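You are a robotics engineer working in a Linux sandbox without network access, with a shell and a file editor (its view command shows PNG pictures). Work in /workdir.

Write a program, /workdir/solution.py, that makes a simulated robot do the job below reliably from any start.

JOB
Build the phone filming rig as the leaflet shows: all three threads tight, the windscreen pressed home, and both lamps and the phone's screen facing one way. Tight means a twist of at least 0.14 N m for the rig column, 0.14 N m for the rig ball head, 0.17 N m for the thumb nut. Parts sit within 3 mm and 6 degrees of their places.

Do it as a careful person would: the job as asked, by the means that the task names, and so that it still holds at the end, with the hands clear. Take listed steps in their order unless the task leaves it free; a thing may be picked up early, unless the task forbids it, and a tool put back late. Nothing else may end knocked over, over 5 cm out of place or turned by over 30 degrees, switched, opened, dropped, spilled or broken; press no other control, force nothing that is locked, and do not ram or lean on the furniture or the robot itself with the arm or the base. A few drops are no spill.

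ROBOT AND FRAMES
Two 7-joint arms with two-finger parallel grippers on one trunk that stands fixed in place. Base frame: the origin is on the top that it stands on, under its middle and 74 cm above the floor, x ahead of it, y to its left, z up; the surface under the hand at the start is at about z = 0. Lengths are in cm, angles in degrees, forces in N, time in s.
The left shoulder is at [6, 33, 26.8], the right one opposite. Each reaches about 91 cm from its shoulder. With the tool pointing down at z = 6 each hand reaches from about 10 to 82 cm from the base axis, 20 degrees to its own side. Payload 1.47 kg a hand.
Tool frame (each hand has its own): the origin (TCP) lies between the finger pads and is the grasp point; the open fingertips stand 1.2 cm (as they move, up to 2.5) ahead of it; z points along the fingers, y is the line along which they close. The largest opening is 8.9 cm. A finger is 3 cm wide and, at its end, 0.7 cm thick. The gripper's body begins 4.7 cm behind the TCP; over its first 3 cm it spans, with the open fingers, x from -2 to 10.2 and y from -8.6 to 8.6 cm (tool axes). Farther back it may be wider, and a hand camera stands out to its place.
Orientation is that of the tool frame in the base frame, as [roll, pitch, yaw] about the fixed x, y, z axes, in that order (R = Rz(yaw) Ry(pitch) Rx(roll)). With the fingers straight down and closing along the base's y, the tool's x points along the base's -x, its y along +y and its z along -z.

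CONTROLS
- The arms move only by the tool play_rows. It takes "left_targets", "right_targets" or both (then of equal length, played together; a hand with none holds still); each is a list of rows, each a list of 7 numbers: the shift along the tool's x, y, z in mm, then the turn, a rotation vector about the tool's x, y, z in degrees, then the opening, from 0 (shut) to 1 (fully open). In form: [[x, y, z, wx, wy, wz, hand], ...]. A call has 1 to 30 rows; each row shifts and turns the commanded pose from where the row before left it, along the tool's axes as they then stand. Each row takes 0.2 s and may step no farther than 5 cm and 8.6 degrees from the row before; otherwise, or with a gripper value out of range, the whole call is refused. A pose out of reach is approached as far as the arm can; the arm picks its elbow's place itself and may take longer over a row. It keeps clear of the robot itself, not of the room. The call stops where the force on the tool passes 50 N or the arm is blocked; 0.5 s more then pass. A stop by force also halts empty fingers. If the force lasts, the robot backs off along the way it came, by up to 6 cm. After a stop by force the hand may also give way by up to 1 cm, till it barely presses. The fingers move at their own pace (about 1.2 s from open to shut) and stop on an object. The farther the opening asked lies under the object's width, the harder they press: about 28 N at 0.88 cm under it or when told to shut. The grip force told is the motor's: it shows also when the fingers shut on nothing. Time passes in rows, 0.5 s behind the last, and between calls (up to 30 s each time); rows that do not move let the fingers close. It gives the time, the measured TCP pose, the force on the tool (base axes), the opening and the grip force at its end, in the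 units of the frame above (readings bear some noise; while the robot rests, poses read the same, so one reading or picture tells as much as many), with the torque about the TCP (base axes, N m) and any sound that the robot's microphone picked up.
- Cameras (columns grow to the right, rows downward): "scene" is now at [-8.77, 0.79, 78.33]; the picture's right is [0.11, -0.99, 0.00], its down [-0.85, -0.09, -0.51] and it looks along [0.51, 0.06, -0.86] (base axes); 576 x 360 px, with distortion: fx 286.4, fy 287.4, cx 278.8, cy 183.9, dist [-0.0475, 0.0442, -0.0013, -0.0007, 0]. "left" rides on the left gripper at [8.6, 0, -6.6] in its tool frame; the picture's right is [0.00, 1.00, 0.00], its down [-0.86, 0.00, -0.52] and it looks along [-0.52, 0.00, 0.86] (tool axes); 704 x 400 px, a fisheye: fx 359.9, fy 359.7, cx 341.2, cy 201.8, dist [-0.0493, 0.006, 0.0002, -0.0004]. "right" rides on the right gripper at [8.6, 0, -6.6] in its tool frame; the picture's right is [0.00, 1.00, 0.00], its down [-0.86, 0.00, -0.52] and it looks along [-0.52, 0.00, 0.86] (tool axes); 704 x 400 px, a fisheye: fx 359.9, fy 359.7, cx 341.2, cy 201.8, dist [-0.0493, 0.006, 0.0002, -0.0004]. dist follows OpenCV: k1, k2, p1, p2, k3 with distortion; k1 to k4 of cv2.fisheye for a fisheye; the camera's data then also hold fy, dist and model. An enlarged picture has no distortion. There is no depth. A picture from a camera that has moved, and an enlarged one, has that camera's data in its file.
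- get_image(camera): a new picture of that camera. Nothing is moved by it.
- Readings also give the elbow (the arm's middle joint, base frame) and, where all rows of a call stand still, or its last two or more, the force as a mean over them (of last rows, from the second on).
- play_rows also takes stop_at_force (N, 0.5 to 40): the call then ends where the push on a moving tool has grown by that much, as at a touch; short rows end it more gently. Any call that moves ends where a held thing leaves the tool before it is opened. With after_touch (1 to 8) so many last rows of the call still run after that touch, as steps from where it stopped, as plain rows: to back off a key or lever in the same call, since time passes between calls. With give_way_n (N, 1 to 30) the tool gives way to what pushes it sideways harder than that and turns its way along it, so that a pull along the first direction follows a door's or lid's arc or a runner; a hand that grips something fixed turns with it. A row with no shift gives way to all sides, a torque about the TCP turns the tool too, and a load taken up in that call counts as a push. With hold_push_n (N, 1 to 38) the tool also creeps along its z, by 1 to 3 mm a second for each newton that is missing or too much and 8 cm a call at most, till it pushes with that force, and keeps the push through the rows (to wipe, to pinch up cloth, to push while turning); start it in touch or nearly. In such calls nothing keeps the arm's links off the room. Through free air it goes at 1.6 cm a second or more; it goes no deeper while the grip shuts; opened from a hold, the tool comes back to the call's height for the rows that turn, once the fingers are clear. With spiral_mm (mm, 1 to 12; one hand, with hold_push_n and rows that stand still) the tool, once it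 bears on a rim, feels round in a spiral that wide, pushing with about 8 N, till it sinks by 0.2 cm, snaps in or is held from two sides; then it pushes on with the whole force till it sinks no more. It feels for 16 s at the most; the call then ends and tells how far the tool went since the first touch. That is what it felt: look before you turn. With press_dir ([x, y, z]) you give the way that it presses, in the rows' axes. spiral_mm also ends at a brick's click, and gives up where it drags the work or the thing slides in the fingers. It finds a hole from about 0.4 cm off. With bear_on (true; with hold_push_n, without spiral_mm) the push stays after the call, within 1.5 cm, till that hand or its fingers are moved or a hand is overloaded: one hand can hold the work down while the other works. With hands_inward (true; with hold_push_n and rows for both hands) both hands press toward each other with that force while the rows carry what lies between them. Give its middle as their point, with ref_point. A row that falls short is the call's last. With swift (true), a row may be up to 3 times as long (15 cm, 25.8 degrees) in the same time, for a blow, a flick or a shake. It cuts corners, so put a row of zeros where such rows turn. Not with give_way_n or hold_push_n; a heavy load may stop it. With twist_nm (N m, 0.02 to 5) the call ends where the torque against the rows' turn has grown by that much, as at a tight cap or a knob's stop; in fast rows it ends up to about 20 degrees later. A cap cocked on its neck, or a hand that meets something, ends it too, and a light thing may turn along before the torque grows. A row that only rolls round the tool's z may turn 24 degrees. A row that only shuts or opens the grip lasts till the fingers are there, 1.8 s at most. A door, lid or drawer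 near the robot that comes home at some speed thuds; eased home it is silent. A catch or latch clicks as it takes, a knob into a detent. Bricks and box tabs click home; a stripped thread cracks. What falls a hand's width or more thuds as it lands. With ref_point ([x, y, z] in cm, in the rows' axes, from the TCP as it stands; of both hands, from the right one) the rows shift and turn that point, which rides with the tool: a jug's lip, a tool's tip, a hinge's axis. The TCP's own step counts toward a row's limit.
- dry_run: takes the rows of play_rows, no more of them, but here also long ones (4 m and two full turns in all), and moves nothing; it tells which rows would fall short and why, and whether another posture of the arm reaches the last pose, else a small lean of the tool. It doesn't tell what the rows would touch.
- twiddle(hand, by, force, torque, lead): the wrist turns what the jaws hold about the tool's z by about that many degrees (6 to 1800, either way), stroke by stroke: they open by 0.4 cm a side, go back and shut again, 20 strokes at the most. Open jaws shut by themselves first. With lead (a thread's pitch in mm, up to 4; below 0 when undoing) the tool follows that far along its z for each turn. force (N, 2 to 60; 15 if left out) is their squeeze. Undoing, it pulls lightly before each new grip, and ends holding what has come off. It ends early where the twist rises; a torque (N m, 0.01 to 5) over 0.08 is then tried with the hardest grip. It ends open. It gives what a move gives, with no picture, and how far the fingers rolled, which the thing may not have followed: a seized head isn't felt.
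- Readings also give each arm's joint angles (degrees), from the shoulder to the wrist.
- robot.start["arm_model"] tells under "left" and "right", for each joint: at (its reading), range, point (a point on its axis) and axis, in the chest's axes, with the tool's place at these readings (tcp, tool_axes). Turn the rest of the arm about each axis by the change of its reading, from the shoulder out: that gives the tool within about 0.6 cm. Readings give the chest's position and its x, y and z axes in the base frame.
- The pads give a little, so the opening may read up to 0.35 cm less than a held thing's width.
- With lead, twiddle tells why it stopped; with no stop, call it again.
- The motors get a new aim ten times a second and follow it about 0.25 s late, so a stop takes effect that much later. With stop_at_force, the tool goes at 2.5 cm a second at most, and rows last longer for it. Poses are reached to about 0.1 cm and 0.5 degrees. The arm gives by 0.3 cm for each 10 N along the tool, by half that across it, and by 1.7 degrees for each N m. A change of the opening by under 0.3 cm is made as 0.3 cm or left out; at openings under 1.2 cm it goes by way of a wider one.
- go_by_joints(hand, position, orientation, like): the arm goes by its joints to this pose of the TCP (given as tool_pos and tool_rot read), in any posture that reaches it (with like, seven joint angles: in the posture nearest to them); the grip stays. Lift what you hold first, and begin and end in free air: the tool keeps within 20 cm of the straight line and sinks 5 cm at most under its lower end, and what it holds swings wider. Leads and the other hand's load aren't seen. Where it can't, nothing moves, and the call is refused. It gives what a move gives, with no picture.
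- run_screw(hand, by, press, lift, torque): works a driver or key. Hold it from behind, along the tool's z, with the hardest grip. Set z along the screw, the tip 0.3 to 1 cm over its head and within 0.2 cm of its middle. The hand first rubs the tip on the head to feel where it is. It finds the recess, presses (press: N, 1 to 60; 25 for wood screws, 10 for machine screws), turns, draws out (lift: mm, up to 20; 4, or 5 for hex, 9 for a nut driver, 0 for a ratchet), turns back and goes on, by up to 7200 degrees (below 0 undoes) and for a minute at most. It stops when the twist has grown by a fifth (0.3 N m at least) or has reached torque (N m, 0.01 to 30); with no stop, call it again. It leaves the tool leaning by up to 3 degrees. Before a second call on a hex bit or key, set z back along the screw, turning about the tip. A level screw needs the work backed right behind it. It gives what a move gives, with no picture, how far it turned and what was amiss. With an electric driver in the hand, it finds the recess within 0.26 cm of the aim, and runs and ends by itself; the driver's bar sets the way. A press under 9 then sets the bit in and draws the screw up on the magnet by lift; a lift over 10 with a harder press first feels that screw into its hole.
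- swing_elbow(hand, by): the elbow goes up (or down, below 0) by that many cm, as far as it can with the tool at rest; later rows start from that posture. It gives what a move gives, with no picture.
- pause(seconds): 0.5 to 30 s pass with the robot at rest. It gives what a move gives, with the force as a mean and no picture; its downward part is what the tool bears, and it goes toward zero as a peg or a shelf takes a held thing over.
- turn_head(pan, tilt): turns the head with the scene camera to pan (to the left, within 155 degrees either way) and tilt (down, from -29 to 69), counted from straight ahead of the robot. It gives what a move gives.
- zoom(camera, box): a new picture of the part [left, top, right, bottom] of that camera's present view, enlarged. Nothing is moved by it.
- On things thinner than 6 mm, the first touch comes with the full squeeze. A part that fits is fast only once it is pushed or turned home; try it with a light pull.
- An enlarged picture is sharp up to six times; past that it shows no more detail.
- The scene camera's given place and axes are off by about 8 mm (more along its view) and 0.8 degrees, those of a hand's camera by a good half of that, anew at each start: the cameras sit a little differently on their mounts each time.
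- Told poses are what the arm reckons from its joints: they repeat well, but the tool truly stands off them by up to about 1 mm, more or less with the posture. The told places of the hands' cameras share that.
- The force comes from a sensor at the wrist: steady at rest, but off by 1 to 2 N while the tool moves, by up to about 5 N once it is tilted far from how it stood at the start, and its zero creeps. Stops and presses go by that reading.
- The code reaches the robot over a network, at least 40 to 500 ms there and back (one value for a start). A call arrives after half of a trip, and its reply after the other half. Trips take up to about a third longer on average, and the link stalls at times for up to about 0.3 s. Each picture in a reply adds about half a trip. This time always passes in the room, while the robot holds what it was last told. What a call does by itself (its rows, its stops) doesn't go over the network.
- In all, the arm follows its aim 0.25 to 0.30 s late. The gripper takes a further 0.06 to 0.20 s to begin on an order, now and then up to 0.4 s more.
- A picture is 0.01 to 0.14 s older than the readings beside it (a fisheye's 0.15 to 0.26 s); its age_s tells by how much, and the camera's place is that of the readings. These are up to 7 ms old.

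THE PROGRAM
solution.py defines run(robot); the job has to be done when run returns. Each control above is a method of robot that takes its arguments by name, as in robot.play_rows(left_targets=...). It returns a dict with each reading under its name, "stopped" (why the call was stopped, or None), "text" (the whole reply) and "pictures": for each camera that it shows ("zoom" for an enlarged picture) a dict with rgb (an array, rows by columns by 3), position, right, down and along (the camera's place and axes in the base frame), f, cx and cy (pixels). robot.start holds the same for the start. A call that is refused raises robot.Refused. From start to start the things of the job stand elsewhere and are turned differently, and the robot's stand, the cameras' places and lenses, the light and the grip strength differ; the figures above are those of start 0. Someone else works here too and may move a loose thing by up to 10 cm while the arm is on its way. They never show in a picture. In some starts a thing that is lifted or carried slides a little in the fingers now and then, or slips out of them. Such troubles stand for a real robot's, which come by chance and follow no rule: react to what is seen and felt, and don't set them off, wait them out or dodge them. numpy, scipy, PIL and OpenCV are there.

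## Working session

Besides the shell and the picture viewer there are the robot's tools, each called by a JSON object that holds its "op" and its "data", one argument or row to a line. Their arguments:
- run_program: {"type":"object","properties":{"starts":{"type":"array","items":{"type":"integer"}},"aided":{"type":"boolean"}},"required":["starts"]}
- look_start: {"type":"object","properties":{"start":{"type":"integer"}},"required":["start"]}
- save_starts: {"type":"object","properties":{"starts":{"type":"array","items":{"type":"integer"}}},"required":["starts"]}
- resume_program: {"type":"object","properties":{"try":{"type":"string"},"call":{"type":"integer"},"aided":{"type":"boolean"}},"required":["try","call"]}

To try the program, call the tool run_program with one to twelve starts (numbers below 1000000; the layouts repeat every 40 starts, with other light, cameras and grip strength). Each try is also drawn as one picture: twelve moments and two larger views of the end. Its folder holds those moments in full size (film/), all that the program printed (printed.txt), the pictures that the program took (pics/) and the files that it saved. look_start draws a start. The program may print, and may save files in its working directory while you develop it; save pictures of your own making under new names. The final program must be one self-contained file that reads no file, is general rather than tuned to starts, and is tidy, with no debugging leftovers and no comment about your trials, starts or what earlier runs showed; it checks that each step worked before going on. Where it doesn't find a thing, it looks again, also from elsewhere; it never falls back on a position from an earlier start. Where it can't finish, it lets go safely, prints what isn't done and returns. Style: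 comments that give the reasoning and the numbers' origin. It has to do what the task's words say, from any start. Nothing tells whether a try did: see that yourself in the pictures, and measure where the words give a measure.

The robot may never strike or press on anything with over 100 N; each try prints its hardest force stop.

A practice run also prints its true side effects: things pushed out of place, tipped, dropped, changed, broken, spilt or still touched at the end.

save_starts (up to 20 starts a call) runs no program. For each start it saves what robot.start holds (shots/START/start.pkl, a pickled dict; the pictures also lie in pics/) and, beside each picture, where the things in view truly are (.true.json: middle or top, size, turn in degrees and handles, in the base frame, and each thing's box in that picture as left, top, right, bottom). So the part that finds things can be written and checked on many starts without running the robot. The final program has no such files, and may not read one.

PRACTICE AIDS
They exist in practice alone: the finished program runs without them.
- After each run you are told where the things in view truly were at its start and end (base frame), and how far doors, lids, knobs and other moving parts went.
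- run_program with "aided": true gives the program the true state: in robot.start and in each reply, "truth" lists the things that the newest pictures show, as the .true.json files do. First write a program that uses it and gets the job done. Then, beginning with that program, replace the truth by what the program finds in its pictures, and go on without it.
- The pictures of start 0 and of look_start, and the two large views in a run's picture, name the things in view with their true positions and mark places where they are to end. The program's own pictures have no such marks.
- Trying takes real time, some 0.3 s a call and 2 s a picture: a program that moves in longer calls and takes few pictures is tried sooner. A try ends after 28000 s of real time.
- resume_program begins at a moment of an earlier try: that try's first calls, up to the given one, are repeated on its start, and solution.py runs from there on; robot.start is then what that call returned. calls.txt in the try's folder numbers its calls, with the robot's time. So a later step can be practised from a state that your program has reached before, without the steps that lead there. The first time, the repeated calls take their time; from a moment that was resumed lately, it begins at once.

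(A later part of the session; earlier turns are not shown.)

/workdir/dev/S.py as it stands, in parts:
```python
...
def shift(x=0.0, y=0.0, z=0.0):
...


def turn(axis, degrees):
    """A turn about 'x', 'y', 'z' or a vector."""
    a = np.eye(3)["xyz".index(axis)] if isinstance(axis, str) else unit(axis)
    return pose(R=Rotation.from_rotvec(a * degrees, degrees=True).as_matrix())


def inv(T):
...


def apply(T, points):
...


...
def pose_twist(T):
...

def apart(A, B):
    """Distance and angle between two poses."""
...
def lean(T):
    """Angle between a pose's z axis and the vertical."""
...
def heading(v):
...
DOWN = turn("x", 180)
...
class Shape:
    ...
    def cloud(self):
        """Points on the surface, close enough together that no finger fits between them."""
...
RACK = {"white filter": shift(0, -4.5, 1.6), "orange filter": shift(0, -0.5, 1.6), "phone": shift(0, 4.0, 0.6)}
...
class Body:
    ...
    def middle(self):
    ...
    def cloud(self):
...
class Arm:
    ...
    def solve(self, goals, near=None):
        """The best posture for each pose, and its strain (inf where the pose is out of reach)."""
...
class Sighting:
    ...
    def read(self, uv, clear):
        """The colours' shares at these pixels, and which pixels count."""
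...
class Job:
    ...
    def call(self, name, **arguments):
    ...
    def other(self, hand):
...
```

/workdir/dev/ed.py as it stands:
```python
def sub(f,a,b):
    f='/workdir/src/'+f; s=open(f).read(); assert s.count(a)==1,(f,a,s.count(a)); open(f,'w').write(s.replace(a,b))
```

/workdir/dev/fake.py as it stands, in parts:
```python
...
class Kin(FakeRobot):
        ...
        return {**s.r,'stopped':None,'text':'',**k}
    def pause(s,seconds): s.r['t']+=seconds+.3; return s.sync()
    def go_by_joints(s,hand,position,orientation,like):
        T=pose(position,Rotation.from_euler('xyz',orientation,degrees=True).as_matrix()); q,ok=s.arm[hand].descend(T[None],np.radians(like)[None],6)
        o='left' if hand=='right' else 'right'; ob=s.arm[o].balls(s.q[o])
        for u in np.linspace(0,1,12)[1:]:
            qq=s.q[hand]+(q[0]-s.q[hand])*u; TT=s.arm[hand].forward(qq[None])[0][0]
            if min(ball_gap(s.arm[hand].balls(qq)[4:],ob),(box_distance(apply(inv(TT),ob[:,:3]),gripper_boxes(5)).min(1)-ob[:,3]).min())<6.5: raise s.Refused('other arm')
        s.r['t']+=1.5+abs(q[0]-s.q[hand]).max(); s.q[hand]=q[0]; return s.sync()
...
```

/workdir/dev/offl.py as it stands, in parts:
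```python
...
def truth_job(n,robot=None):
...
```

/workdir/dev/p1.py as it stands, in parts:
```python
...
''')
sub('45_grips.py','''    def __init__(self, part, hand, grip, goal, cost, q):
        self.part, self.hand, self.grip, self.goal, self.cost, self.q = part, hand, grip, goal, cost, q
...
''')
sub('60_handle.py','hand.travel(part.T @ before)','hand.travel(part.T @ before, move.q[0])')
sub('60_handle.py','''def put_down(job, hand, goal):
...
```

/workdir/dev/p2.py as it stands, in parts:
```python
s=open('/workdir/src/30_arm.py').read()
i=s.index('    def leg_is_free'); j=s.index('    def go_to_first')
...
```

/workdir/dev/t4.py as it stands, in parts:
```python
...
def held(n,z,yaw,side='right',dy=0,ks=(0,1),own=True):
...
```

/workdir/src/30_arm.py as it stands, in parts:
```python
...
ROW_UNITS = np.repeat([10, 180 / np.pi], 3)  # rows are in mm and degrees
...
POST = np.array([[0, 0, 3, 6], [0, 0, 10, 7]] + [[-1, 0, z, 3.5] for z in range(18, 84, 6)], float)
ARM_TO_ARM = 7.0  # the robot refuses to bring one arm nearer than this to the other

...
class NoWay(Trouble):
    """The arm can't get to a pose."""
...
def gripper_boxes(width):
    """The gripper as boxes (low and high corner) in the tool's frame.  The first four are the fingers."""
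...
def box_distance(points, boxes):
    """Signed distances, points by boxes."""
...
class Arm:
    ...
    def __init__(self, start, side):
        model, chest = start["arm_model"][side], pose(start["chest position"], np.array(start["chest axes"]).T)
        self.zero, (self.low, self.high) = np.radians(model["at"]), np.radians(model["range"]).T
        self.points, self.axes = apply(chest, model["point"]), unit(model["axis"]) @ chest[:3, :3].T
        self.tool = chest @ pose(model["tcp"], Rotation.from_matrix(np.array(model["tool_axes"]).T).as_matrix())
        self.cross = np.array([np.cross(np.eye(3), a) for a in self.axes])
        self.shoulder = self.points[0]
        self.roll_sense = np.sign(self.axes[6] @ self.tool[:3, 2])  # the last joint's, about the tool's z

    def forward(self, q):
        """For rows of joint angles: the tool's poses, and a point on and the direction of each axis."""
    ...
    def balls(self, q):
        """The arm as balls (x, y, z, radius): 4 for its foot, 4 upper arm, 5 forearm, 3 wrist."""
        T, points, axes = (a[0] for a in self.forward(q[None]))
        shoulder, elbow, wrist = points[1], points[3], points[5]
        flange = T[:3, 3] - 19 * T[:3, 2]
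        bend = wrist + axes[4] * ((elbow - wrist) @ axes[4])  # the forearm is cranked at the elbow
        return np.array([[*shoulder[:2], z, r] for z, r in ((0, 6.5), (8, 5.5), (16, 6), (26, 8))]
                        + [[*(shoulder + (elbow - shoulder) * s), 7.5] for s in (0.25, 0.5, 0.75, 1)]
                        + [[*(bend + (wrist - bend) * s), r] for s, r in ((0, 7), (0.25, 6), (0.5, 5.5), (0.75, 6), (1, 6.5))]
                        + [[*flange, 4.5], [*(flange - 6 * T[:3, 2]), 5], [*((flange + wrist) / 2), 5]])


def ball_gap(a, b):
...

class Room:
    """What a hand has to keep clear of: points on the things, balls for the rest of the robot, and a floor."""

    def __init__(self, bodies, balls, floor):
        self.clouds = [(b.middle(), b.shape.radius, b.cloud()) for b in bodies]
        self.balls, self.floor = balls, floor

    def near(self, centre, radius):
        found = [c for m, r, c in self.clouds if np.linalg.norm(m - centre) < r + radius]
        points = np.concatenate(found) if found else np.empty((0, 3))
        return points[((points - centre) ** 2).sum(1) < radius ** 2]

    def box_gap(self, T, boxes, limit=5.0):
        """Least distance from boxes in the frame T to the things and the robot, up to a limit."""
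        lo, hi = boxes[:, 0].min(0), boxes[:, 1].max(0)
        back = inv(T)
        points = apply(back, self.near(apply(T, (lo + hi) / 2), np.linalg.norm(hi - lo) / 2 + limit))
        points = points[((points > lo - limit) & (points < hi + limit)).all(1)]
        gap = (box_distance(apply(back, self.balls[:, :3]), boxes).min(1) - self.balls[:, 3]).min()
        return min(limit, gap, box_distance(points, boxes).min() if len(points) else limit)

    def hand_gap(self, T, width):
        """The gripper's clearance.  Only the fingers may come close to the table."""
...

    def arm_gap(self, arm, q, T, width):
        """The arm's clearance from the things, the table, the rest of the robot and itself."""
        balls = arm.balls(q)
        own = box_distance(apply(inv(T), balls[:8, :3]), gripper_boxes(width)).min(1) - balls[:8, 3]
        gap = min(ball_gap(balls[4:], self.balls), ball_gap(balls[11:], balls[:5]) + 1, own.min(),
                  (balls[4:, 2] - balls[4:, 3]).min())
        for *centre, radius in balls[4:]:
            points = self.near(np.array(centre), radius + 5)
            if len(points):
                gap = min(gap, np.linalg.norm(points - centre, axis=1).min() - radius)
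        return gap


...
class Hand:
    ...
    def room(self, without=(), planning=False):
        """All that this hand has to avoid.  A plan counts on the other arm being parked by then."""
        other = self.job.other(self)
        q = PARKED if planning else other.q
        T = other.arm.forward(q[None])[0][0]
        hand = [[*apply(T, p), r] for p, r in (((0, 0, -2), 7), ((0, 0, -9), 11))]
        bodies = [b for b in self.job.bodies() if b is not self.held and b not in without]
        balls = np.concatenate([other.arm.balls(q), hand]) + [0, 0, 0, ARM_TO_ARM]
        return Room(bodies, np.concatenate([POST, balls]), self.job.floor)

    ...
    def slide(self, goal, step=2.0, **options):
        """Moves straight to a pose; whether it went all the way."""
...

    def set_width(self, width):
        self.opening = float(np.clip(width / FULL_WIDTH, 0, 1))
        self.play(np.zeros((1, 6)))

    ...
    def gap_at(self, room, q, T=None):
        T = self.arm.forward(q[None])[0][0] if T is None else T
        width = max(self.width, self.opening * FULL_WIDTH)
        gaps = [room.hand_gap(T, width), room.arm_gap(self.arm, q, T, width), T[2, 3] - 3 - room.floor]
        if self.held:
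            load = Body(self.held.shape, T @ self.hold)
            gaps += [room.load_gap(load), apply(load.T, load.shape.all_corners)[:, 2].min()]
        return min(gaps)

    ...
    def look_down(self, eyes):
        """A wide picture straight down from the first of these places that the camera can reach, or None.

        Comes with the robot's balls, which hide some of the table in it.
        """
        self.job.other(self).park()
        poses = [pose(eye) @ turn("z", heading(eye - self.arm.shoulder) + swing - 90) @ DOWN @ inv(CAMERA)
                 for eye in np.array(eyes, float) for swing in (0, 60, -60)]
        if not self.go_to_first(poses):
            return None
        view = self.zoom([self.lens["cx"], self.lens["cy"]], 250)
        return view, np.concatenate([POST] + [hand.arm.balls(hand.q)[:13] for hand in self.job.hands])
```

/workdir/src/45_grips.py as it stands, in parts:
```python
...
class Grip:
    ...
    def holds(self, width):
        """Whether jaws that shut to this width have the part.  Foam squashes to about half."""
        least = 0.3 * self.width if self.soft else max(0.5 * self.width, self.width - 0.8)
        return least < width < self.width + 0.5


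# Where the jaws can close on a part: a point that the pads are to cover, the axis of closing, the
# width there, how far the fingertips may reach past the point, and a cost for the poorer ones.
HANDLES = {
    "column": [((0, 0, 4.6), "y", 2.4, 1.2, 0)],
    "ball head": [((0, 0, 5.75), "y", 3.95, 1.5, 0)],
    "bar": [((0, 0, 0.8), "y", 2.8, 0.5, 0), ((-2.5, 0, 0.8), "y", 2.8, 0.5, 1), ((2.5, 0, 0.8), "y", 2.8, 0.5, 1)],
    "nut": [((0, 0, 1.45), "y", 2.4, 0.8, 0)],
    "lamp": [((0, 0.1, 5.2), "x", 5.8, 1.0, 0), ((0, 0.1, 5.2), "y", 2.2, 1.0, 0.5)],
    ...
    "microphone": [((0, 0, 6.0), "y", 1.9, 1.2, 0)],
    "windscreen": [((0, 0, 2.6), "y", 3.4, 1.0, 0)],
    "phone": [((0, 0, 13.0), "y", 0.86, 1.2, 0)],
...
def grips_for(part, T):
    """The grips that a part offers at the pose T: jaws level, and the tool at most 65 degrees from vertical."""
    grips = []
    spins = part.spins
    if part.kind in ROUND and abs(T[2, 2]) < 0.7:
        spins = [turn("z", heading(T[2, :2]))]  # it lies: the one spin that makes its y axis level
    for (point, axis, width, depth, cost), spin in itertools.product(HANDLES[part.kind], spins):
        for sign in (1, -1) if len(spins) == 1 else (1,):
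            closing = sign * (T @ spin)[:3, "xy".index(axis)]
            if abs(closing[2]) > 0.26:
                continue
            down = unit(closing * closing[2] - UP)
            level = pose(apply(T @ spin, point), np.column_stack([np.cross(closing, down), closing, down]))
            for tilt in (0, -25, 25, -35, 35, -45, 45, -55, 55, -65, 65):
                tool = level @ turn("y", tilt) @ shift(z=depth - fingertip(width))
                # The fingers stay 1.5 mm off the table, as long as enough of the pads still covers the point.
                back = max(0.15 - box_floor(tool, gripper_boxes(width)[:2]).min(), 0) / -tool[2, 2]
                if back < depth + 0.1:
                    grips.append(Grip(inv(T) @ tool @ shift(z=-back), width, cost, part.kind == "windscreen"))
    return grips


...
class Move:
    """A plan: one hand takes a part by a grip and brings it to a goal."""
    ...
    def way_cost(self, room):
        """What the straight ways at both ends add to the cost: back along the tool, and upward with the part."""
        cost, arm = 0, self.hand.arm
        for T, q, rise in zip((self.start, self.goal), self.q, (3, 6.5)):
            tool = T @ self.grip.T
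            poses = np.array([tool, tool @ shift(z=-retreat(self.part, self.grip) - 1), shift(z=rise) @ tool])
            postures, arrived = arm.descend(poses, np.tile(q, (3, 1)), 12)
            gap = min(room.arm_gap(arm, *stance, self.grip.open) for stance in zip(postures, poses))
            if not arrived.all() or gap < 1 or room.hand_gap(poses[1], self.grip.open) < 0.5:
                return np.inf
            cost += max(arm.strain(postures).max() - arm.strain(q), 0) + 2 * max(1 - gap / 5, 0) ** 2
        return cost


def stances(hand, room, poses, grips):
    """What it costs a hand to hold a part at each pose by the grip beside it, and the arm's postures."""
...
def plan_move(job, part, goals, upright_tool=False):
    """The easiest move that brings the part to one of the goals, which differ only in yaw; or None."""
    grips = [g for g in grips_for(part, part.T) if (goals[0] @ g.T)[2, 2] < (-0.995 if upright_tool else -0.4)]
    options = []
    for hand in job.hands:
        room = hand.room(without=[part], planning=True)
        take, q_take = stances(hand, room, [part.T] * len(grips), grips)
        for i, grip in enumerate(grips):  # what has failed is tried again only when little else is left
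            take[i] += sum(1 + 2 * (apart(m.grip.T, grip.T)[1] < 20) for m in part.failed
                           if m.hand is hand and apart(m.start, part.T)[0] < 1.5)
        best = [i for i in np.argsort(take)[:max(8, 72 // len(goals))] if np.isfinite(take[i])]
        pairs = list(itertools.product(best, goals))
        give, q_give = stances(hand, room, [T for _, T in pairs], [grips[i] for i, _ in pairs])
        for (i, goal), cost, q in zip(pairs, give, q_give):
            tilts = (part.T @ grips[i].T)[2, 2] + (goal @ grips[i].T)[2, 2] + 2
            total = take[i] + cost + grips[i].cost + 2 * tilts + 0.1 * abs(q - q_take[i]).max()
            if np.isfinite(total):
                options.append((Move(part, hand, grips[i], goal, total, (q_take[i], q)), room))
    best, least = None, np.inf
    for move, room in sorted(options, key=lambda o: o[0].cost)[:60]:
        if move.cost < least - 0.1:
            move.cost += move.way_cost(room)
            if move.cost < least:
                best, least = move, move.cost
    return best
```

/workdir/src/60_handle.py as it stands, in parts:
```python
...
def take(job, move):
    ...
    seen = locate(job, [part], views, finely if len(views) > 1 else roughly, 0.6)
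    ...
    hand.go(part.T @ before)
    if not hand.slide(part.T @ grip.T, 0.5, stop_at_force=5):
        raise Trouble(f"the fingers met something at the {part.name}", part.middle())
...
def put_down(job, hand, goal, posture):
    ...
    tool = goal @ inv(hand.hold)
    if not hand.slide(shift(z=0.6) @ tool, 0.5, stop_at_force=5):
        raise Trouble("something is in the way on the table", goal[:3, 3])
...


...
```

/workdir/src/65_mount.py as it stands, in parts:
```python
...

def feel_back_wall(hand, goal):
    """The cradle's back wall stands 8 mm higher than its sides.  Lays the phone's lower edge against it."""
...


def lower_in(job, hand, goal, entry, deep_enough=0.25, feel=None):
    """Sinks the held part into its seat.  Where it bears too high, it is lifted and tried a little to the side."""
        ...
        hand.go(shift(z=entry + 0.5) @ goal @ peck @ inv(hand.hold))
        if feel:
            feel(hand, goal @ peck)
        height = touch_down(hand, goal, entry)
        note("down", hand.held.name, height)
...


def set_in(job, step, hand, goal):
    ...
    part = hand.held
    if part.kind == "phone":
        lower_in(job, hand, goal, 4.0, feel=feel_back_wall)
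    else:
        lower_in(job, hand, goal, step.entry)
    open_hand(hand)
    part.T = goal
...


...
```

```bash
cd /workdir/dev && cat > p3.py <<'EOF'
from ed import sub
sub('30_arm.py','ARM_TO_ARM = 7.0  # the robot refuses to bring one arm nearer than this to the other','ARM_TO_ARM = 5.5  # the robot refuses to bring one arm nearer than this to the other')
sub('30_arm.py','''        self.shoulder = self.points[0]
''','''        self.shoulder = self.points[0]
        # The room round the arm's foot that the robot keeps the hands out of, as balls (x, y, z, radius).
        self.foot = np.array([[1.5, 0, 0, 7], [1.5, 0, 5.2, 7], [1.5, 0, 10.5, 5.7], [0, 0, 16, 6]]) + [*self.shoulder[:2], 0, 0]
''')
sub('30_arm.py','''4 for its foot, 4 upper arm, 5 forearm, 3 wrist."""''','''1 for the shoulder, 4 upper arm, 5 forearm, 3 wrist."""''')
sub('30_arm.py','''        return np.array([[*shoulder[:2], z, r] for z, r in ((0, 6.5), (8, 5.5), (16, 6), (26, 8))]
                        + [[*(shoulder''','''        return np.array([[*shoulder, 8]] + [[*(shoulder''')
sub('30_arm.py','''    """What a hand has to keep clear of: points on the things, balls for the rest of the robot, and a floor."""

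    def __init__(self, bodies, balls, floor):
        self.clouds = [(b.middle(), b.shape.radius, b.cloud()) for b in bodies]
        self.balls, self.floor = balls, floor
''','''    """What an arm has to keep clear of: points on the things, balls for the rest of the robot, and a floor."""

    def __init__(self, arm, bodies, balls, floor):
        self.clouds = [(b.middle(), b.shape.radius, b.cloud()) for b in bodies]
        self.arm, self.balls, self.floor = arm, balls, floor
''')
sub('30_arm.py','''        gap = (box_distance(apply(back, self.balls[:, :3]), boxes).min(1) - self.balls[:, 3]).min()
''','''        gap = ball_box_gap(np.concatenate([self.balls, self.arm.foot]), T, boxes)
''')
sub('30_arm.py','''    def arm_gap(self, arm, q, T, width):
        """The arm's clearance from the things, the table, the rest of the robot and itself."""
        balls = arm.balls(q)
        own = box_distance(apply(inv(T), balls[:8, :3]), gripper_boxes(width)).min(1) - balls[:8, 3]
        gap = min(ball_gap(balls[4:], self.balls), ball_gap(balls[11:], balls[:5]) + 1, own.min(),
                  (balls[4:, 2] - balls[4:, 3]).min())
        for *centre, radius in balls[4:]:''','''    def arm_gap(self, q, T, width):
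        """The arm's clearance from the things, the table, the rest of the robot and itself."""
        balls = self.arm.balls(q)
        gap = min(ball_gap(balls[1:], self.balls), ball_gap(balls[8:], np.concatenate([self.arm.foot, balls[:2]])) + 1,
                  ball_box_gap(balls[:5], T, gripper_boxes(width)), (balls[:, 2] - balls[:, 3]).min())
        for *centre, radius in balls[1:]:''')
sub('30_arm.py','''class Room:''','''def ball_box_gap(balls, T, boxes):
    return (box_distance(apply(inv(T), balls[:, :3]), boxes).min(1) - balls[:, 3]).min()


class Room:''')
sub('30_arm.py','return Room(bodies, np.concatenate([POST, balls]), self.job.floor)','return Room(self.arm, bodies, np.concatenate([POST, other.arm.foot, balls]), self.job.floor)')
sub('30_arm.py','room.arm_gap(self.arm, q, T, width)','room.arm_gap(q, T, width)')
sub('30_arm.py','[hand.arm.balls(hand.q)[:13] for hand in self.job.hands]','[b for hand in self.job.hands for b in (hand.arm.foot, hand.arm.balls(hand.q)[:10])]')
sub('45_grips.py','room.arm_gap(arm, *stance, self.grip.open)','room.arm_gap(*stance, self.grip.open)')
sub('45_grips.py','''    "bar": [((0, 0, 0.8), "y", 2.8, 0.5, 0), ((-2.5, 0, 0.8), "y", 2.8, 0.5, 1), ((2.5, 0, 0.8), "y", 2.8, 0.5, 1)],
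''','''    "bar": [((x, 0, z), "y", 2.8, z - 0.3, abs(x) / 2 + 3 * (z - 0.8)) for x in (0, -3.5, 3.5) for z in (0.8, 1.3)],
''')
s=open('fake.py').read()
s=s.replace("ob=s.arm[o].balls(s.q[o])","ob=s.arm[o].balls(s.q[o])").replace("balls(qq)[4:],ob)","balls(qq)[1:],ob)").replace(".min())<6.5",".min())<5")
open('fake.py','w').write(s)
EOF
python3 p3.py; cat > t22.py <<'EOF'
import fake
from fake import *
P=offl._print
for n in range(40):
    job=truth_job(n); job.bar_yaw=-90
    for part in job.parts.values():
        if part.name in RACK or part.name=='base': continue
        d=min(np.linalg.norm((part.middle()-f)[:2]) for f in (np.array([7.5,33,0]),np.array([7.5,-33,0]),np.zeros(3)))
        if d>17: continue
        grips=grips_for(part,part.T); res=[]
        for hand in job.hands:
            room=hand.room(without=[part],planning=True)
            take,q=stances(hand,room,[part.T]*len(grips),grips)
            for i in np.argsort(take)[:30]:
                if np.isfinite(take[i]):
                    w=Move(part,hand,grips[i],part.T,0,(q[i],q[i])).way_cost(room)/2
                    T=part.T@grips[i].T; res.append((take[i]+w+grips[i].cost,hand.side[0],round(lean(T@DOWN)),round(room.hand_gap(T,grips[i].open),1),round(np.degrees(q[i,3]))))
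        res=sorted(r for r in res if np.isfinite(r[0]))
        P(n,part.name,part.middle()[:2].round(1),round(d,1),len(res),' '.join('%.1f:%s/t%d/g%.1f/j%d'%r for r in res[:3]))
EOF
cd /workdir; export OMP_NUM_THREADS=1 OPENBLAS_NUM_THREADS=1; python3 dev/t22.py
```

```text
1 lamp 1 [  0.  -46.8] 15.7 16 0.6:r/t45/g3.0/j152 0.8:r/t35/g5.0/j160 1.4:r/t25/g5.0/j168
2 nut [-0.1 11.8] 11.8 12 0.7:r/t55/g1.6/j115 1.3:r/t45/g0.8/j120 1.4:l/t35/g1.7/j169
2 cradle [16.1 -4.9] 16.8 33 0.1:l/t0/g3.0/j143 0.1:r/t25/g5.0/j147 0.1:r/t35/g4.3/j140
4 column [ 8.4 19.3] 13.7 2 1.8:l/t35/g1.3/j170 2.9:l/t35/g1.3/j170
5 bar [21.  32.2] 13.5 11 3.1:l/t35/g1.9/j171 3.6:l/t25/g3.8/j173 3.7:l/t45/g2.6/j163
6 cradle [ 19.2 -21.8] 16.2 21 0.2:r/t45/g2.1/j148 0.2:r/t35/g2.6/j156 0.2:l/t25/g3.8/j115
9 bar [20.1 29.4] 13.1 9 4.5:r/t35/g1.2/j111 4.8:l/t35/g1.9/j171 5.4:l/t45/g2.6/j163
9 lamp 1 [12.2 -6.1] 13.6 16 0.6:l/t25/g3.8/j130 0.7:l/t35/g2.0/j124 0.7:l/t25/g2.8/j130
9 lamp 2 [ 14.8 -23.2] 12.2 11 0.3:l/t35/g2.1/j118 0.3:l/t25/g2.1/j116 0.4:l/t55/g2.1/j119
10 bar [ 7.6 19.9] 13.1 17 2.1:r/t45/g1.7/j111 2.1:r/t25/g2.7/j115 2.6:r/t35/g1.1/j114
11 windscreen [16.1 -3.2] 16.4 6 0.1:l/t0/g2.8/j149 0.4:r/t0/g2.8/j161 1.3:l/t25/g0.5/j133
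12 ball head [15.4 44.9] 14.3 4 2.4:l/t55/g1.9/j157 2.5:l/t35/g1.0/j172 2.7:l/t45/g1.5/j165
14 windscreen [15.6  5.1] 16.4 14 0.1:r/t25/g2.0/j121 0.1:r/t35/g2.0/j110 0.2:r/t0/g1.8/j146
15 ball head [11.9 -3.8] 12.5 0 
16 ball head [16.6 22.2] 14.2 0 
17 windscreen [ 14.7 -39.6] 9.8 0 
18 microphone [ 16.9 -38.6] 10.9 9 0.4:r/t45/g1.9/j158 0.4:r/t55/g1.4/j150 0.8:r/t35/g1.8/j166
20 cradle [ 23.2 -29.2] 16.2 25 0.5:l/t25/g1.6/j109 0.5:l/t45/g4.2/j117 0.6:l/t35/g3.3/j111
21 microphone [12.5 -0.5] 12.5 20 0.1:r/t25/g4.3/j145 0.1:r/t35/g4.1/j139 0.1:r/t45/g3.6/j133
22 ball head [15.4 26.1] 10.5 0 
22 nut [21.5 42.4] 16.9 35 0.2:l/t35/g2.0/j154 0.5:l/t35/g1.5/j155 0.5:l/t35/g2.0/j161
24 bar [16.7 20.4] 15.6 34 1.0:l/t25/g3.8/j169 1.1:r/t25/g3.8/j131 1.6:r/t25/g2.3/j130
25 bar [17.8 27.9] 11.5 12 2.6:r/t45/g1.2/j129 3.3:r/t25/g1.9/j125 4.0:r/t45/g2.8/j136
26 bar [13.3  6. ] 14.6 21 0.8:r/t0/g1.3/j144 1.3:l/t0/g1.3/j167 2.0:r/t0/g3.3/j137
27 bar [19.4 27.4] 13.2 26 0.8:r/t25/g1.9/j115 1.8:r/t45/g3.0/j122 2.0:r/t25/g3.8/j121
28 nut [10.  18.4] 14.8 35 0.2:r/t45/g2.3/j135 0.3:r/t45/g2.7/j104 0.3:r/t25/g2.5/j125
28 cradle [ 17.6 -36.7] 10.8 11 1.2:r/t55/g0.9/j161 1.9:r/t45/g0.8/j168 3.3:r/t35/g0.7/j175
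29 column [17.1 20.3] 15.9 10 0.2:r/t25/g3.4/j87 0.2:r/t35/g2.0/j74 0.2:r/t35/g3.5/j74
29 lamp 1 [ 22.6 -28.7] 15.7 24 0.7:l/t45/g1.1/j124 0.8:l/t45/g2.3/j70 0.8:l/t35/g1.9/j74
30 bar [22.5 33.8] 15.0 34 0.7:r/t25/g3.8/j86 1.0:r/t25/g3.0/j87 1.6:l/t25/g3.8/j172
31 nut [10.2 22.5] 10.8 18 0.6:r/t55/g1.7/j111 0.8:r/t45/g1.3/j119 0.9:r/t55/g2.6/j122
32 column [ 22.7 -29.3] 15.6 2 1.7:l/t25/g0.3/j66 2.5:r/t25/g0.3/j168
34 ball head [14.2  4.6] 14.9 6 0.2:r/t0/g1.8/j147 0.7:l/t0/g1.8/j163 0.8:l/t25/g1.1/j148
34 cradle [12.6 -6.4] 14.1 18 0.1:l/t25/g4.6/j136 0.1:l/t35/g3.4/j131 0.2:r/t35/g3.4/j151
36 ball head [13.6  4.6] 14.4 13 0.0:r/t25/g3.3/j127 0.3:r/t35/g1.9/j117 1.8:r/t25/g1.7/j127
37 nut [12.7 10.9] 16.7 42 0.3:r/t25/g2.3/j139 0.4:r/t25/g1.8/j130 0.4:r/t25/g1.6/j130
39 lamp 2 [11.5 -2.6] 11.8 14 0.6:r/t25/g2.9/j150 0.6:l/t25/g2.9/j145 0.7:r/t35/g1.9/j145
```

```bash
cd /workdir && export OMP_NUM_THREADS=1 OPENBLAS_NUM_THREADS=1 && cat > dev/t26.py <<'EOF'
import fake
from fake import *
P=offl._print
for n,name in ((15,'ball head'),(16,'ball head'),(22,'ball head'),(17,'windscreen')):
    job=truth_job(n); job.bar_yaw=-90; part=job.parts[name]
    P(n,name,'bottom',part.T[:3,3].round(1),'top',apply(part.T,[0,0,part.shape.all_corners[:,2].max()]).round(1),'lean',lean(part.T),[(p.name,p.middle()[:2].round()) for p in job.parts.values() if p is not part and np.linalg.norm(p.cloud()-part.middle(),axis=1).min()<13])
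    grips=grips_for(part,part.T); Ts=[part.T@g.T for g in grips]
    for hand in job.hands:
        room=hand.room(without=[part],planning=True); q,s=hand.arm.solve(Ts); bare=Room(hand.arm,[],room.balls,0)
        P(hand.side,' | '.join('t%d y%d h%.1f/%.1f a%.1f s%.1f'%(lean(T@DOWN),heading(-T[:3,2]),room.hand_gap(T,g.open),bare.hand_gap(T,g.open),room.arm_gap(qq,T,g.open),ss) for T,g,qq,ss in zip(Ts,grips,q,s) if np.isfinite(ss) and bare.hand_gap(T,g.open)>-1.5))
EOF
python3 dev/t26.py | cut -c1-900; ls shots/22/pics
```

```text
15 ball head bottom [13.5 -0.2  1.7] top [10.3 -7.4  2.2] lean 87.0 [('bar', array([41., -8.]))]
left t24 y-113 h-1.2/-1.2 a-1.2 s0.0 | t34 y-113 h-0.5/-0.5 a-4.3 s0.1 | t34 y65 h-1.0/-1.0 a7.2 s0.4 | t45 y-113 h-0.3/-0.3 a-6.0 s0.1 | t45 y65 h-0.3/-0.3 a7.7 s0.5 | t54 y66 h0.1/0.1 a4.5 s0.6 | t65 y65 h0.2/0.2 a0.1 s1.1 | t24 y-113 h-1.2/-1.2 a-1.2 s1.1 | t34 y65 h-1.0/-1.0 a3.4 s0.4 | t34 y-113 h-0.5/-0.5 a-4.3 s1.3 | t45 y65 h-0.3/-0.3 a7.0 s0.5 | t45 y-113 h0.2/0.2 a-6.0 s1.4 | t54 y-114 h0.6/0.6 a-6.3 s1.4 | t65 y-114 h0.7/0.7 a-7.1 s1.4
right t24 y-113 h-1.2/-1.2 a5.5 s1.1 | t34 y-113 h-0.5/-0.5 a2.2 s1.7 | t24 y-113 h-1.2/-1.2 a5.5 s1.2 | t34 y65 h-1.0/-1.0 a5.9 s0.0 | t34 y-113 h-0.5/-0.5 a2.2 s2.4 | t45 y65 h-0.3/-0.3 a6.3 s0.0
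16 ball head bottom [19.8 24.5  1.7] top [13.4 19.8  2.2] lean 87.0 [('bar', array([24., 42.])), ('nut', array([20.,  9.]))]
left t45 y-143 h-0.3/-0.3 a2.1 s1.2 | t45 y36 h-0.1/-0.1 a3.6 s2.5 | t55 y36 h0.1/0.1 a6.8 s2.6 | t65 y36 h0.3/0.3 a0.7 s1.7 | t45 y36 h-0.3/-0.3 a3.6 s1.1 | t45 y-143 h0.5/0.5 a2.1 s2.6 | t55 y-144 h0.2/0.2 a-0.7 s2.7 | t65 y-144 h0.0/0.0 a-5.2 s1.6
right t25 y-143 h-1.4/-1.4 a-0.5 s0.2 | t25 y35 h-1.1/-1.1 a-0.4 s0.3 | t35 y-143 h0.2/0.2 a0.4 s0.3 | t35 y35 h-0.2/-0.2 a1.1 s0.4 | t45 y-143 h-0.3/-0.3 a-1.3 s0.3 | t45 y36 h-0.1/-0.1 a3.7 s0.4 | t25 y35 h-1.1/-1.1 a-0.3 s0.1 | t25 y-143 h-1.4/-1.4 a-0.5 s0.2 | t35 y35 h-0.2/-0.2 a1.2 s0.1 | t35 y-143 h0.2/0.2 a0.6 s0.3 | t45 y36 h-0.3/-0.3 a3.7 s0.1 | t45 y-143 h0.5/0.5 a-1.2 s0.4 | t55 y-144 h0.2/0.2 a-8.7 s0.4 | t65 y-144 h0.0/0.0 a-7.6 s0.4
22 ball head bottom [16.8 22.3  1.7] top [14.1 29.8  2.2] lean 87.0 [('column', array([21., 14.]))]
left t35 y-70 h-0.8/-0.8 a3.9 s2.7 | t45 y-70 h-0.5/-0.5 a1.5 s2.3 | t55 y-70 h-0.5/-0.5 a-1.4 s3.0 | t65 y-70 h-0.7/-0.5 a-4.7 s3.8 | t35 y-70 h-0.8/-0.8 a2.5 s1.3 | t45 y-70 h-1.4/-0.5 a5.7 s0.6
right t45 y-70 h-0.5/-0.5 a7.4 s0.3 | t55 y-70 h-0.5/-0.5 a4.3 s0.2 | t65 y-70 h-0.7/-0.5 a-0.3 s0.1 | t25 y-70 h-1.0/-1.0 a0.8 s0.3 | t35 y-70 h-0.8/-0.8 a1.4 s0.3 | t45 y-70 h-1.4/-0.5 a2.8 s0.3
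17 windscreen bottom [ 13.  -41.3   1.7] top [ 16.4 -37.9   1.7] lean 89.99999999999999 []
left t65 y45 h-3.0/-1.2 a0.1 s0.4
right t65 y45 h-3.0/-1.2 a-7.4 s2.5
000_left.json
000_left.png
000_left.true.json
000_right.json
000_right.png
000_right.true.json
000_scene.json
000_scene.png
000_scene.true.json
```

```bash
cd /workdir/dev && cat > p4.py <<'EOF'
from ed import sub
sub('45_grips.py','''width there, how far the fingertips may reach past the point, and a cost for the poorer ones.
HANDLES = {
    "column": [((0, 0, 4.6), "y", 2.4, 1.2, 0)],
    "ball head": [((0, 0, 5.75), "y", 3.95, 1.5, 0)],''','''width there, how far the fingertips may reach past the point, and a cost for the poorer ones.
# Those that cost MAKESHIFT or more are only for getting a part out of an awkward spot.
MAKESHIFT = 3
HANDLES = {
    "column": [((0, 0, 4.6), "y", 2.4, 1.2, 0), ((0, 0, 2), "y", 2.4, 1.2, 3), ((0, 0, 3.35), "z", 6.7, 0.9, 4)],
    "ball head": [((0, 0, 5.75), "y", 3.95, 1.5, 0), ((0, 0, 1.9), "y", 4.7, 1.2, 4), ((0, 0, 3.95), "z", 7.9, 1.0, 3)],''')
sub('45_grips.py','''"windscreen": [((0, 0, 2.6), "y", 3.4, 1.0, 0)],''','''"windscreen": [((0, 0, 2.6), "y", 3.4, 1.0, 0), ((0, 0, 2.35), "z", 4.7, 1.0, 4)],''')
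sub('45_grips.py','"xy".index(axis)','"xyz".index(axis)')
sub('45_grips.py','least = 0.3 * self.width if self.soft else max(0.5 * self.width, self.width - 0.8)','least = 0.3 * self.width if self.soft else min(0.7 * self.width, self.width - 0.15)')
sub('45_grips.py','''    grips = [g for g in grips_for(part, part.T) if (goals[0] @ g.T)[2, 2] < (-0.995 if upright_tool else -0.4)]
''','''    grips = [g for g in grips_for(part, part.T) if (goals[0] @ g.T)[2, 2] < (-0.995 if upright_tool else -0.4)
             and not (upright_tool and g.cost >= MAKESHIFT)]
''')
sub('45_grips.py','''            take[i] += sum(1 + 2 * (apart(m.grip.T, grip.T)[1] < 20) for m in part.failed
                           if m.hand is hand and apart(m.start, part.T)[0] < 1.5)
''','''            take[i] += grip.cost + sum(1 + 2 * (apart(m.grip.T, grip.T)[1] < 20) for m in part.failed
                                       if m.hand is hand and apart(m.start, part.T)[0] < 1.5)
''')
sub('45_grips.py','total = take[i] + cost + grips[i].cost + 2 * tilts','total = take[i] + cost + 2 * tilts')
EOF
python3 p4.py; sed -i 's/^for n in range(40):/for n in map(int,sys.argv[1:]):/; s/res.append((take\[i\]+w+grips\[i\].cost,hand.side\[0\]/res.append((take[i]+w+grips[i].cost,hand.side[0]+str(grips[i].width)/' t22.py; cd /workdir; export OMP_NUM_THREADS=1 OPENBLAS_NUM_THREADS=1; python3 dev/t22.py 15 16 17 22 4 12 32;  (timeout 500 python3 dev/fake.py 4 9 10 17 15 > dev/fa.txt 2>&1 & timeout 500 python3 dev/fake.py 16 2 20 22 > dev/fb.txt 2>&1; wait); cat dev/fa.txt dev/fb.txt | cut -c1-420
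```

```text
15 ball head [11.9 -3.8] 12.5 19 3.1:l7.9/t25/g2.6/j135 3.5:r7.9/t25/g2.6/j159 3.6:l7.9/t35/g1.3/j128
16 ball head [16.6 22.2] 14.2 7 3.2:r7.9/t25/g3.1/j117 3.4:r7.9/t35/g2.1/j118 3.4:r7.9/t45/g3.1/j119
17 windscreen [ 14.7 -39.6] 9.8 2 5.1:r4.7/t35/g1.9/j169 8.0:r4.7/t45/g2.3/j151
22 ball head [15.4 26.1] 10.5 5 4.3:r4.7/t45/g2.2/j119 4.7:r4.7/t25/g1.7/j119 5.7:r4.7/t55/g0.4/j122
22 nut [21.5 42.4] 16.9 35 0.2:l2.4/t35/g2.0/j154 0.5:l2.4/t35/g1.5/j155 0.5:l2.4/t35/g2.0/j161
4 column [ 8.4 19.3] 13.7 11 1.8:l2.4/t35/g1.3/j170 2.9:l2.4/t35/g1.3/j170 4.8:l6.7/t35/g1.6/j164
12 ball head [15.4 44.9] 14.3 15 2.4:l3.95/t55/g1.9/j157 2.5:l3.95/t35/g1.0/j172 2.7:l3.95/t45/g1.5/j165
32 column [ 22.7 -29.3] 15.6 2 1.7:l2.4/t25/g0.3/j66 2.5:r2.4/t25/g0.3/j168
4 OK 60s yaw-92  >col:L3.5 col:L0.1 >balh:L3.2 >balh:R2.1 balh:L0.1 >nut:R0.9 >win:L2.4 bar:L1.9 nut:R0.8 lam1:R0.3 cra:L0.4 mic:R0.3 lam2:R0.9 win:L0.3 whif:L2.0 pho:R0.2 oraf:R1.9
9 OK 53s yaw-92  >col:R2.0 col:R0.1 >balh:L2.0 balh:R0.1 >lam2:L1.3 >win:L2.4 >win:L2.2 >bar:R7.0 bar:R1.3 nut:L1.1 lam1:L1.5 cra:R0.2 mic:L2.2 lam2:L0.5 win:L0.3 whif:R2.3 pho:R0.2 oraf:R1.9
10 OK 82s yaw-96  >col:L1.7 col:L0.1 >balh:L3.1 >balh:R2.6 balh:L0.1 >mic:R0.2 >win:L3.2 >win:L3.0 >bar:R4.6 bar:L1.6 nut:R1.2 lam1:R0.6 cra:R0.1 mic:L0.1 lam2:R1.5 win:R1.0 whif:R3.0 pho:R0.2 oraf:R2.3
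17 OK 95s yaw-92  >col:R2.3 >col:R1.9 col:R0.1 >balh:R1.8 balh:R0.1 >lam1:R0.9 >cra:L1.2 >win:R9.2 >win:L2.8 bar:R1.3 nut:L0.7 lam1:L0.3 cra:R0.3 mic:R0.1 lam2:R1.0 win:L0.3 whif:R2.1 pho:R0.3 oraf:R1.9
15 OK 68s yaw-92  >col:R2.0 col:L0.1 >balh:L5.6 >balh:L1.9 balh:L0.1 >win:L2.8 >win:R2.3 bar:L1.3 nut:L0.8 lam1:R0.3 cra:R0.2 mic:R0.3 lam2:R3.0 win:R0.4 whif:R2.1 pho:R0.3 oraf:R1.8
16 OK 58s yaw-89  >col:L2.2 col:L0.1 >balh:R6.1 >balh:R2.2 balh:L0.1 >win:L2.9 bar:L5.3 nut:R0.7 lam1:L0.3 cra:R0.1 mic:R0.1 lam2:R0.4 win:L0.3 whif:L2.0 pho:R0.2 oraf:R1.9
2 OK 102s yaw-91  >col:L3.3 >col:R2.2 col:R0.1 >balh:R1.9 balh:L0.1 >nut:L3.2 >mic:L0.2 >lam2:L1.0 >win:R2.2 bar:L1.3 nut:R0.7 lam1:R0.2 cra:L0.2 mic:L0.3 lam2:L0.6 win:R0.3 whif:R2.9 pho:R0.2 oraf:R2.2
20 OK 44s yaw-86  >col:L3.9 >col:R1.9 col:R0.1 >balh:L1.7 balh:R0.1 >cra:L1.6 >win:R2.3 bar:R2.9 nut:L0.8 lam1:L1.0 cra:R0.3 mic:L0.1 lam2:R0.7 win:R0.3 whif:R2.3 pho:R0.2 oraf:R1.9
22 OK 90s yaw-87  >col:R3.2 >col:R2.8 col:L0.1 >balh:R7.3 >balh:R2.3 balh:R0.4 >nut:L2.0 >win:R2.8 bar:L1.3 nut:R0.9 lam1:R0.2 cra:R1.6 mic:R0.2 lam2:R0.6 win:L1.1 whif:L2.0 pho:R0.2 oraf:R1.9
```

```bash
cd /workdir/dev && cat > p5.py <<'EOF'
from ed import sub
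sub('30_arm.py','''    def set_width(self, width):''','''    def approach(self, goal, step, force):
        """Feels its way straight to a pose, if the robot says that it can; whether nothing was in the way."""
        row = [*pose_twist(inv(self.T) @ goal) * ROW_UNITS, self.opening]
        if "fall short" in self.job.call("dry_run", **{self.side + "_targets": [row]})["text"]:
            raise NoWay("the arm can't go straight on")
        return self.slide(goal, step, stop_at_force=force)

    def set_width(self, width):''')
sub('60_handle.py','if not hand.slide(part.T @ grip.T, 0.5, stop_at_force=5):','if not hand.approach(part.T @ grip.T, 0.5, 5):')
sub('60_handle.py','if not hand.slide(shift(z=0.6) @ tool, 0.5, stop_at_force=5):','if not hand.approach(shift(z=0.6) @ tool, 0.5, 5):')
s=open('/workdir/src/65_mount.py').read()
i=s.index('def feel_back_wall'); j=s.index('def lower_in')
s=s[:i]+'''def pass_back_wall(hand, goal):
    """The cradle's back wall stands 8 mm higher than its sides.

    So the phone comes down in front of it, leans on it, and is guided by it into the slot.
    """
    for y, z in ((-0.25, 5.2), (-0.25, 4.4), (0.2, 4.4), (0.2, 3.4), (0, 3.4)):
        if not hand.slide(goal @ shift(0, y, z) @ inv(hand.hold), 0.07, stop_at_force=3):
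            return


'''+s[j:]
open('/workdir/src/65_mount.py','w').write(s)
sub('65_mount.py',', deep_enough=0.25, feel=None):',', deep_enough=0.25):')
sub('65_mount.py','''        if feel:
            feel(hand, goal @ peck)
''','''        if hand.held.kind == "phone" and goal[2, 3] > 10:  # on the rig, and not back in the rack
            pass_back_wall(hand, goal @ peck)
''')
sub('65_mount.py','''    if part.kind == "phone":
        lower_in(job, hand, goal, 4.0, feel=feel_back_wall)
    else:
        lower_in(job, hand, goal, step.entry)
''','''    lower_in(job, hand, goal, step.entry)
''')
s=open('fake.py').read()
s=s.replace("    def pause(","    def dry_run(s,**k): return dict(text='ok')\n    def pause(")
open('fake.py','w').write(s)
EOF
python3 p5.py; cd /workdir; export OMP_NUM_THREADS=1 OPENBLAS_NUM_THREADS=1; nohup python3 dev/fake.py 0 1 3 5 6 7 8 11 12 13 14 18 19 21 23 > dev/fa.txt 2>&1 &
cd /workdir; export OMP_NUM_THREADS=1 OPENBLAS_NUM_THREADS=1; nohup python3 dev/fake.py 24 25 26 27 28 29 30 31 32 33 34 35 36 37 38 39 > dev/fb.txt 2>&1 &
sleep 575; cat dev/fa.txt dev/fb.txt | wc -l
```

```text
17
```

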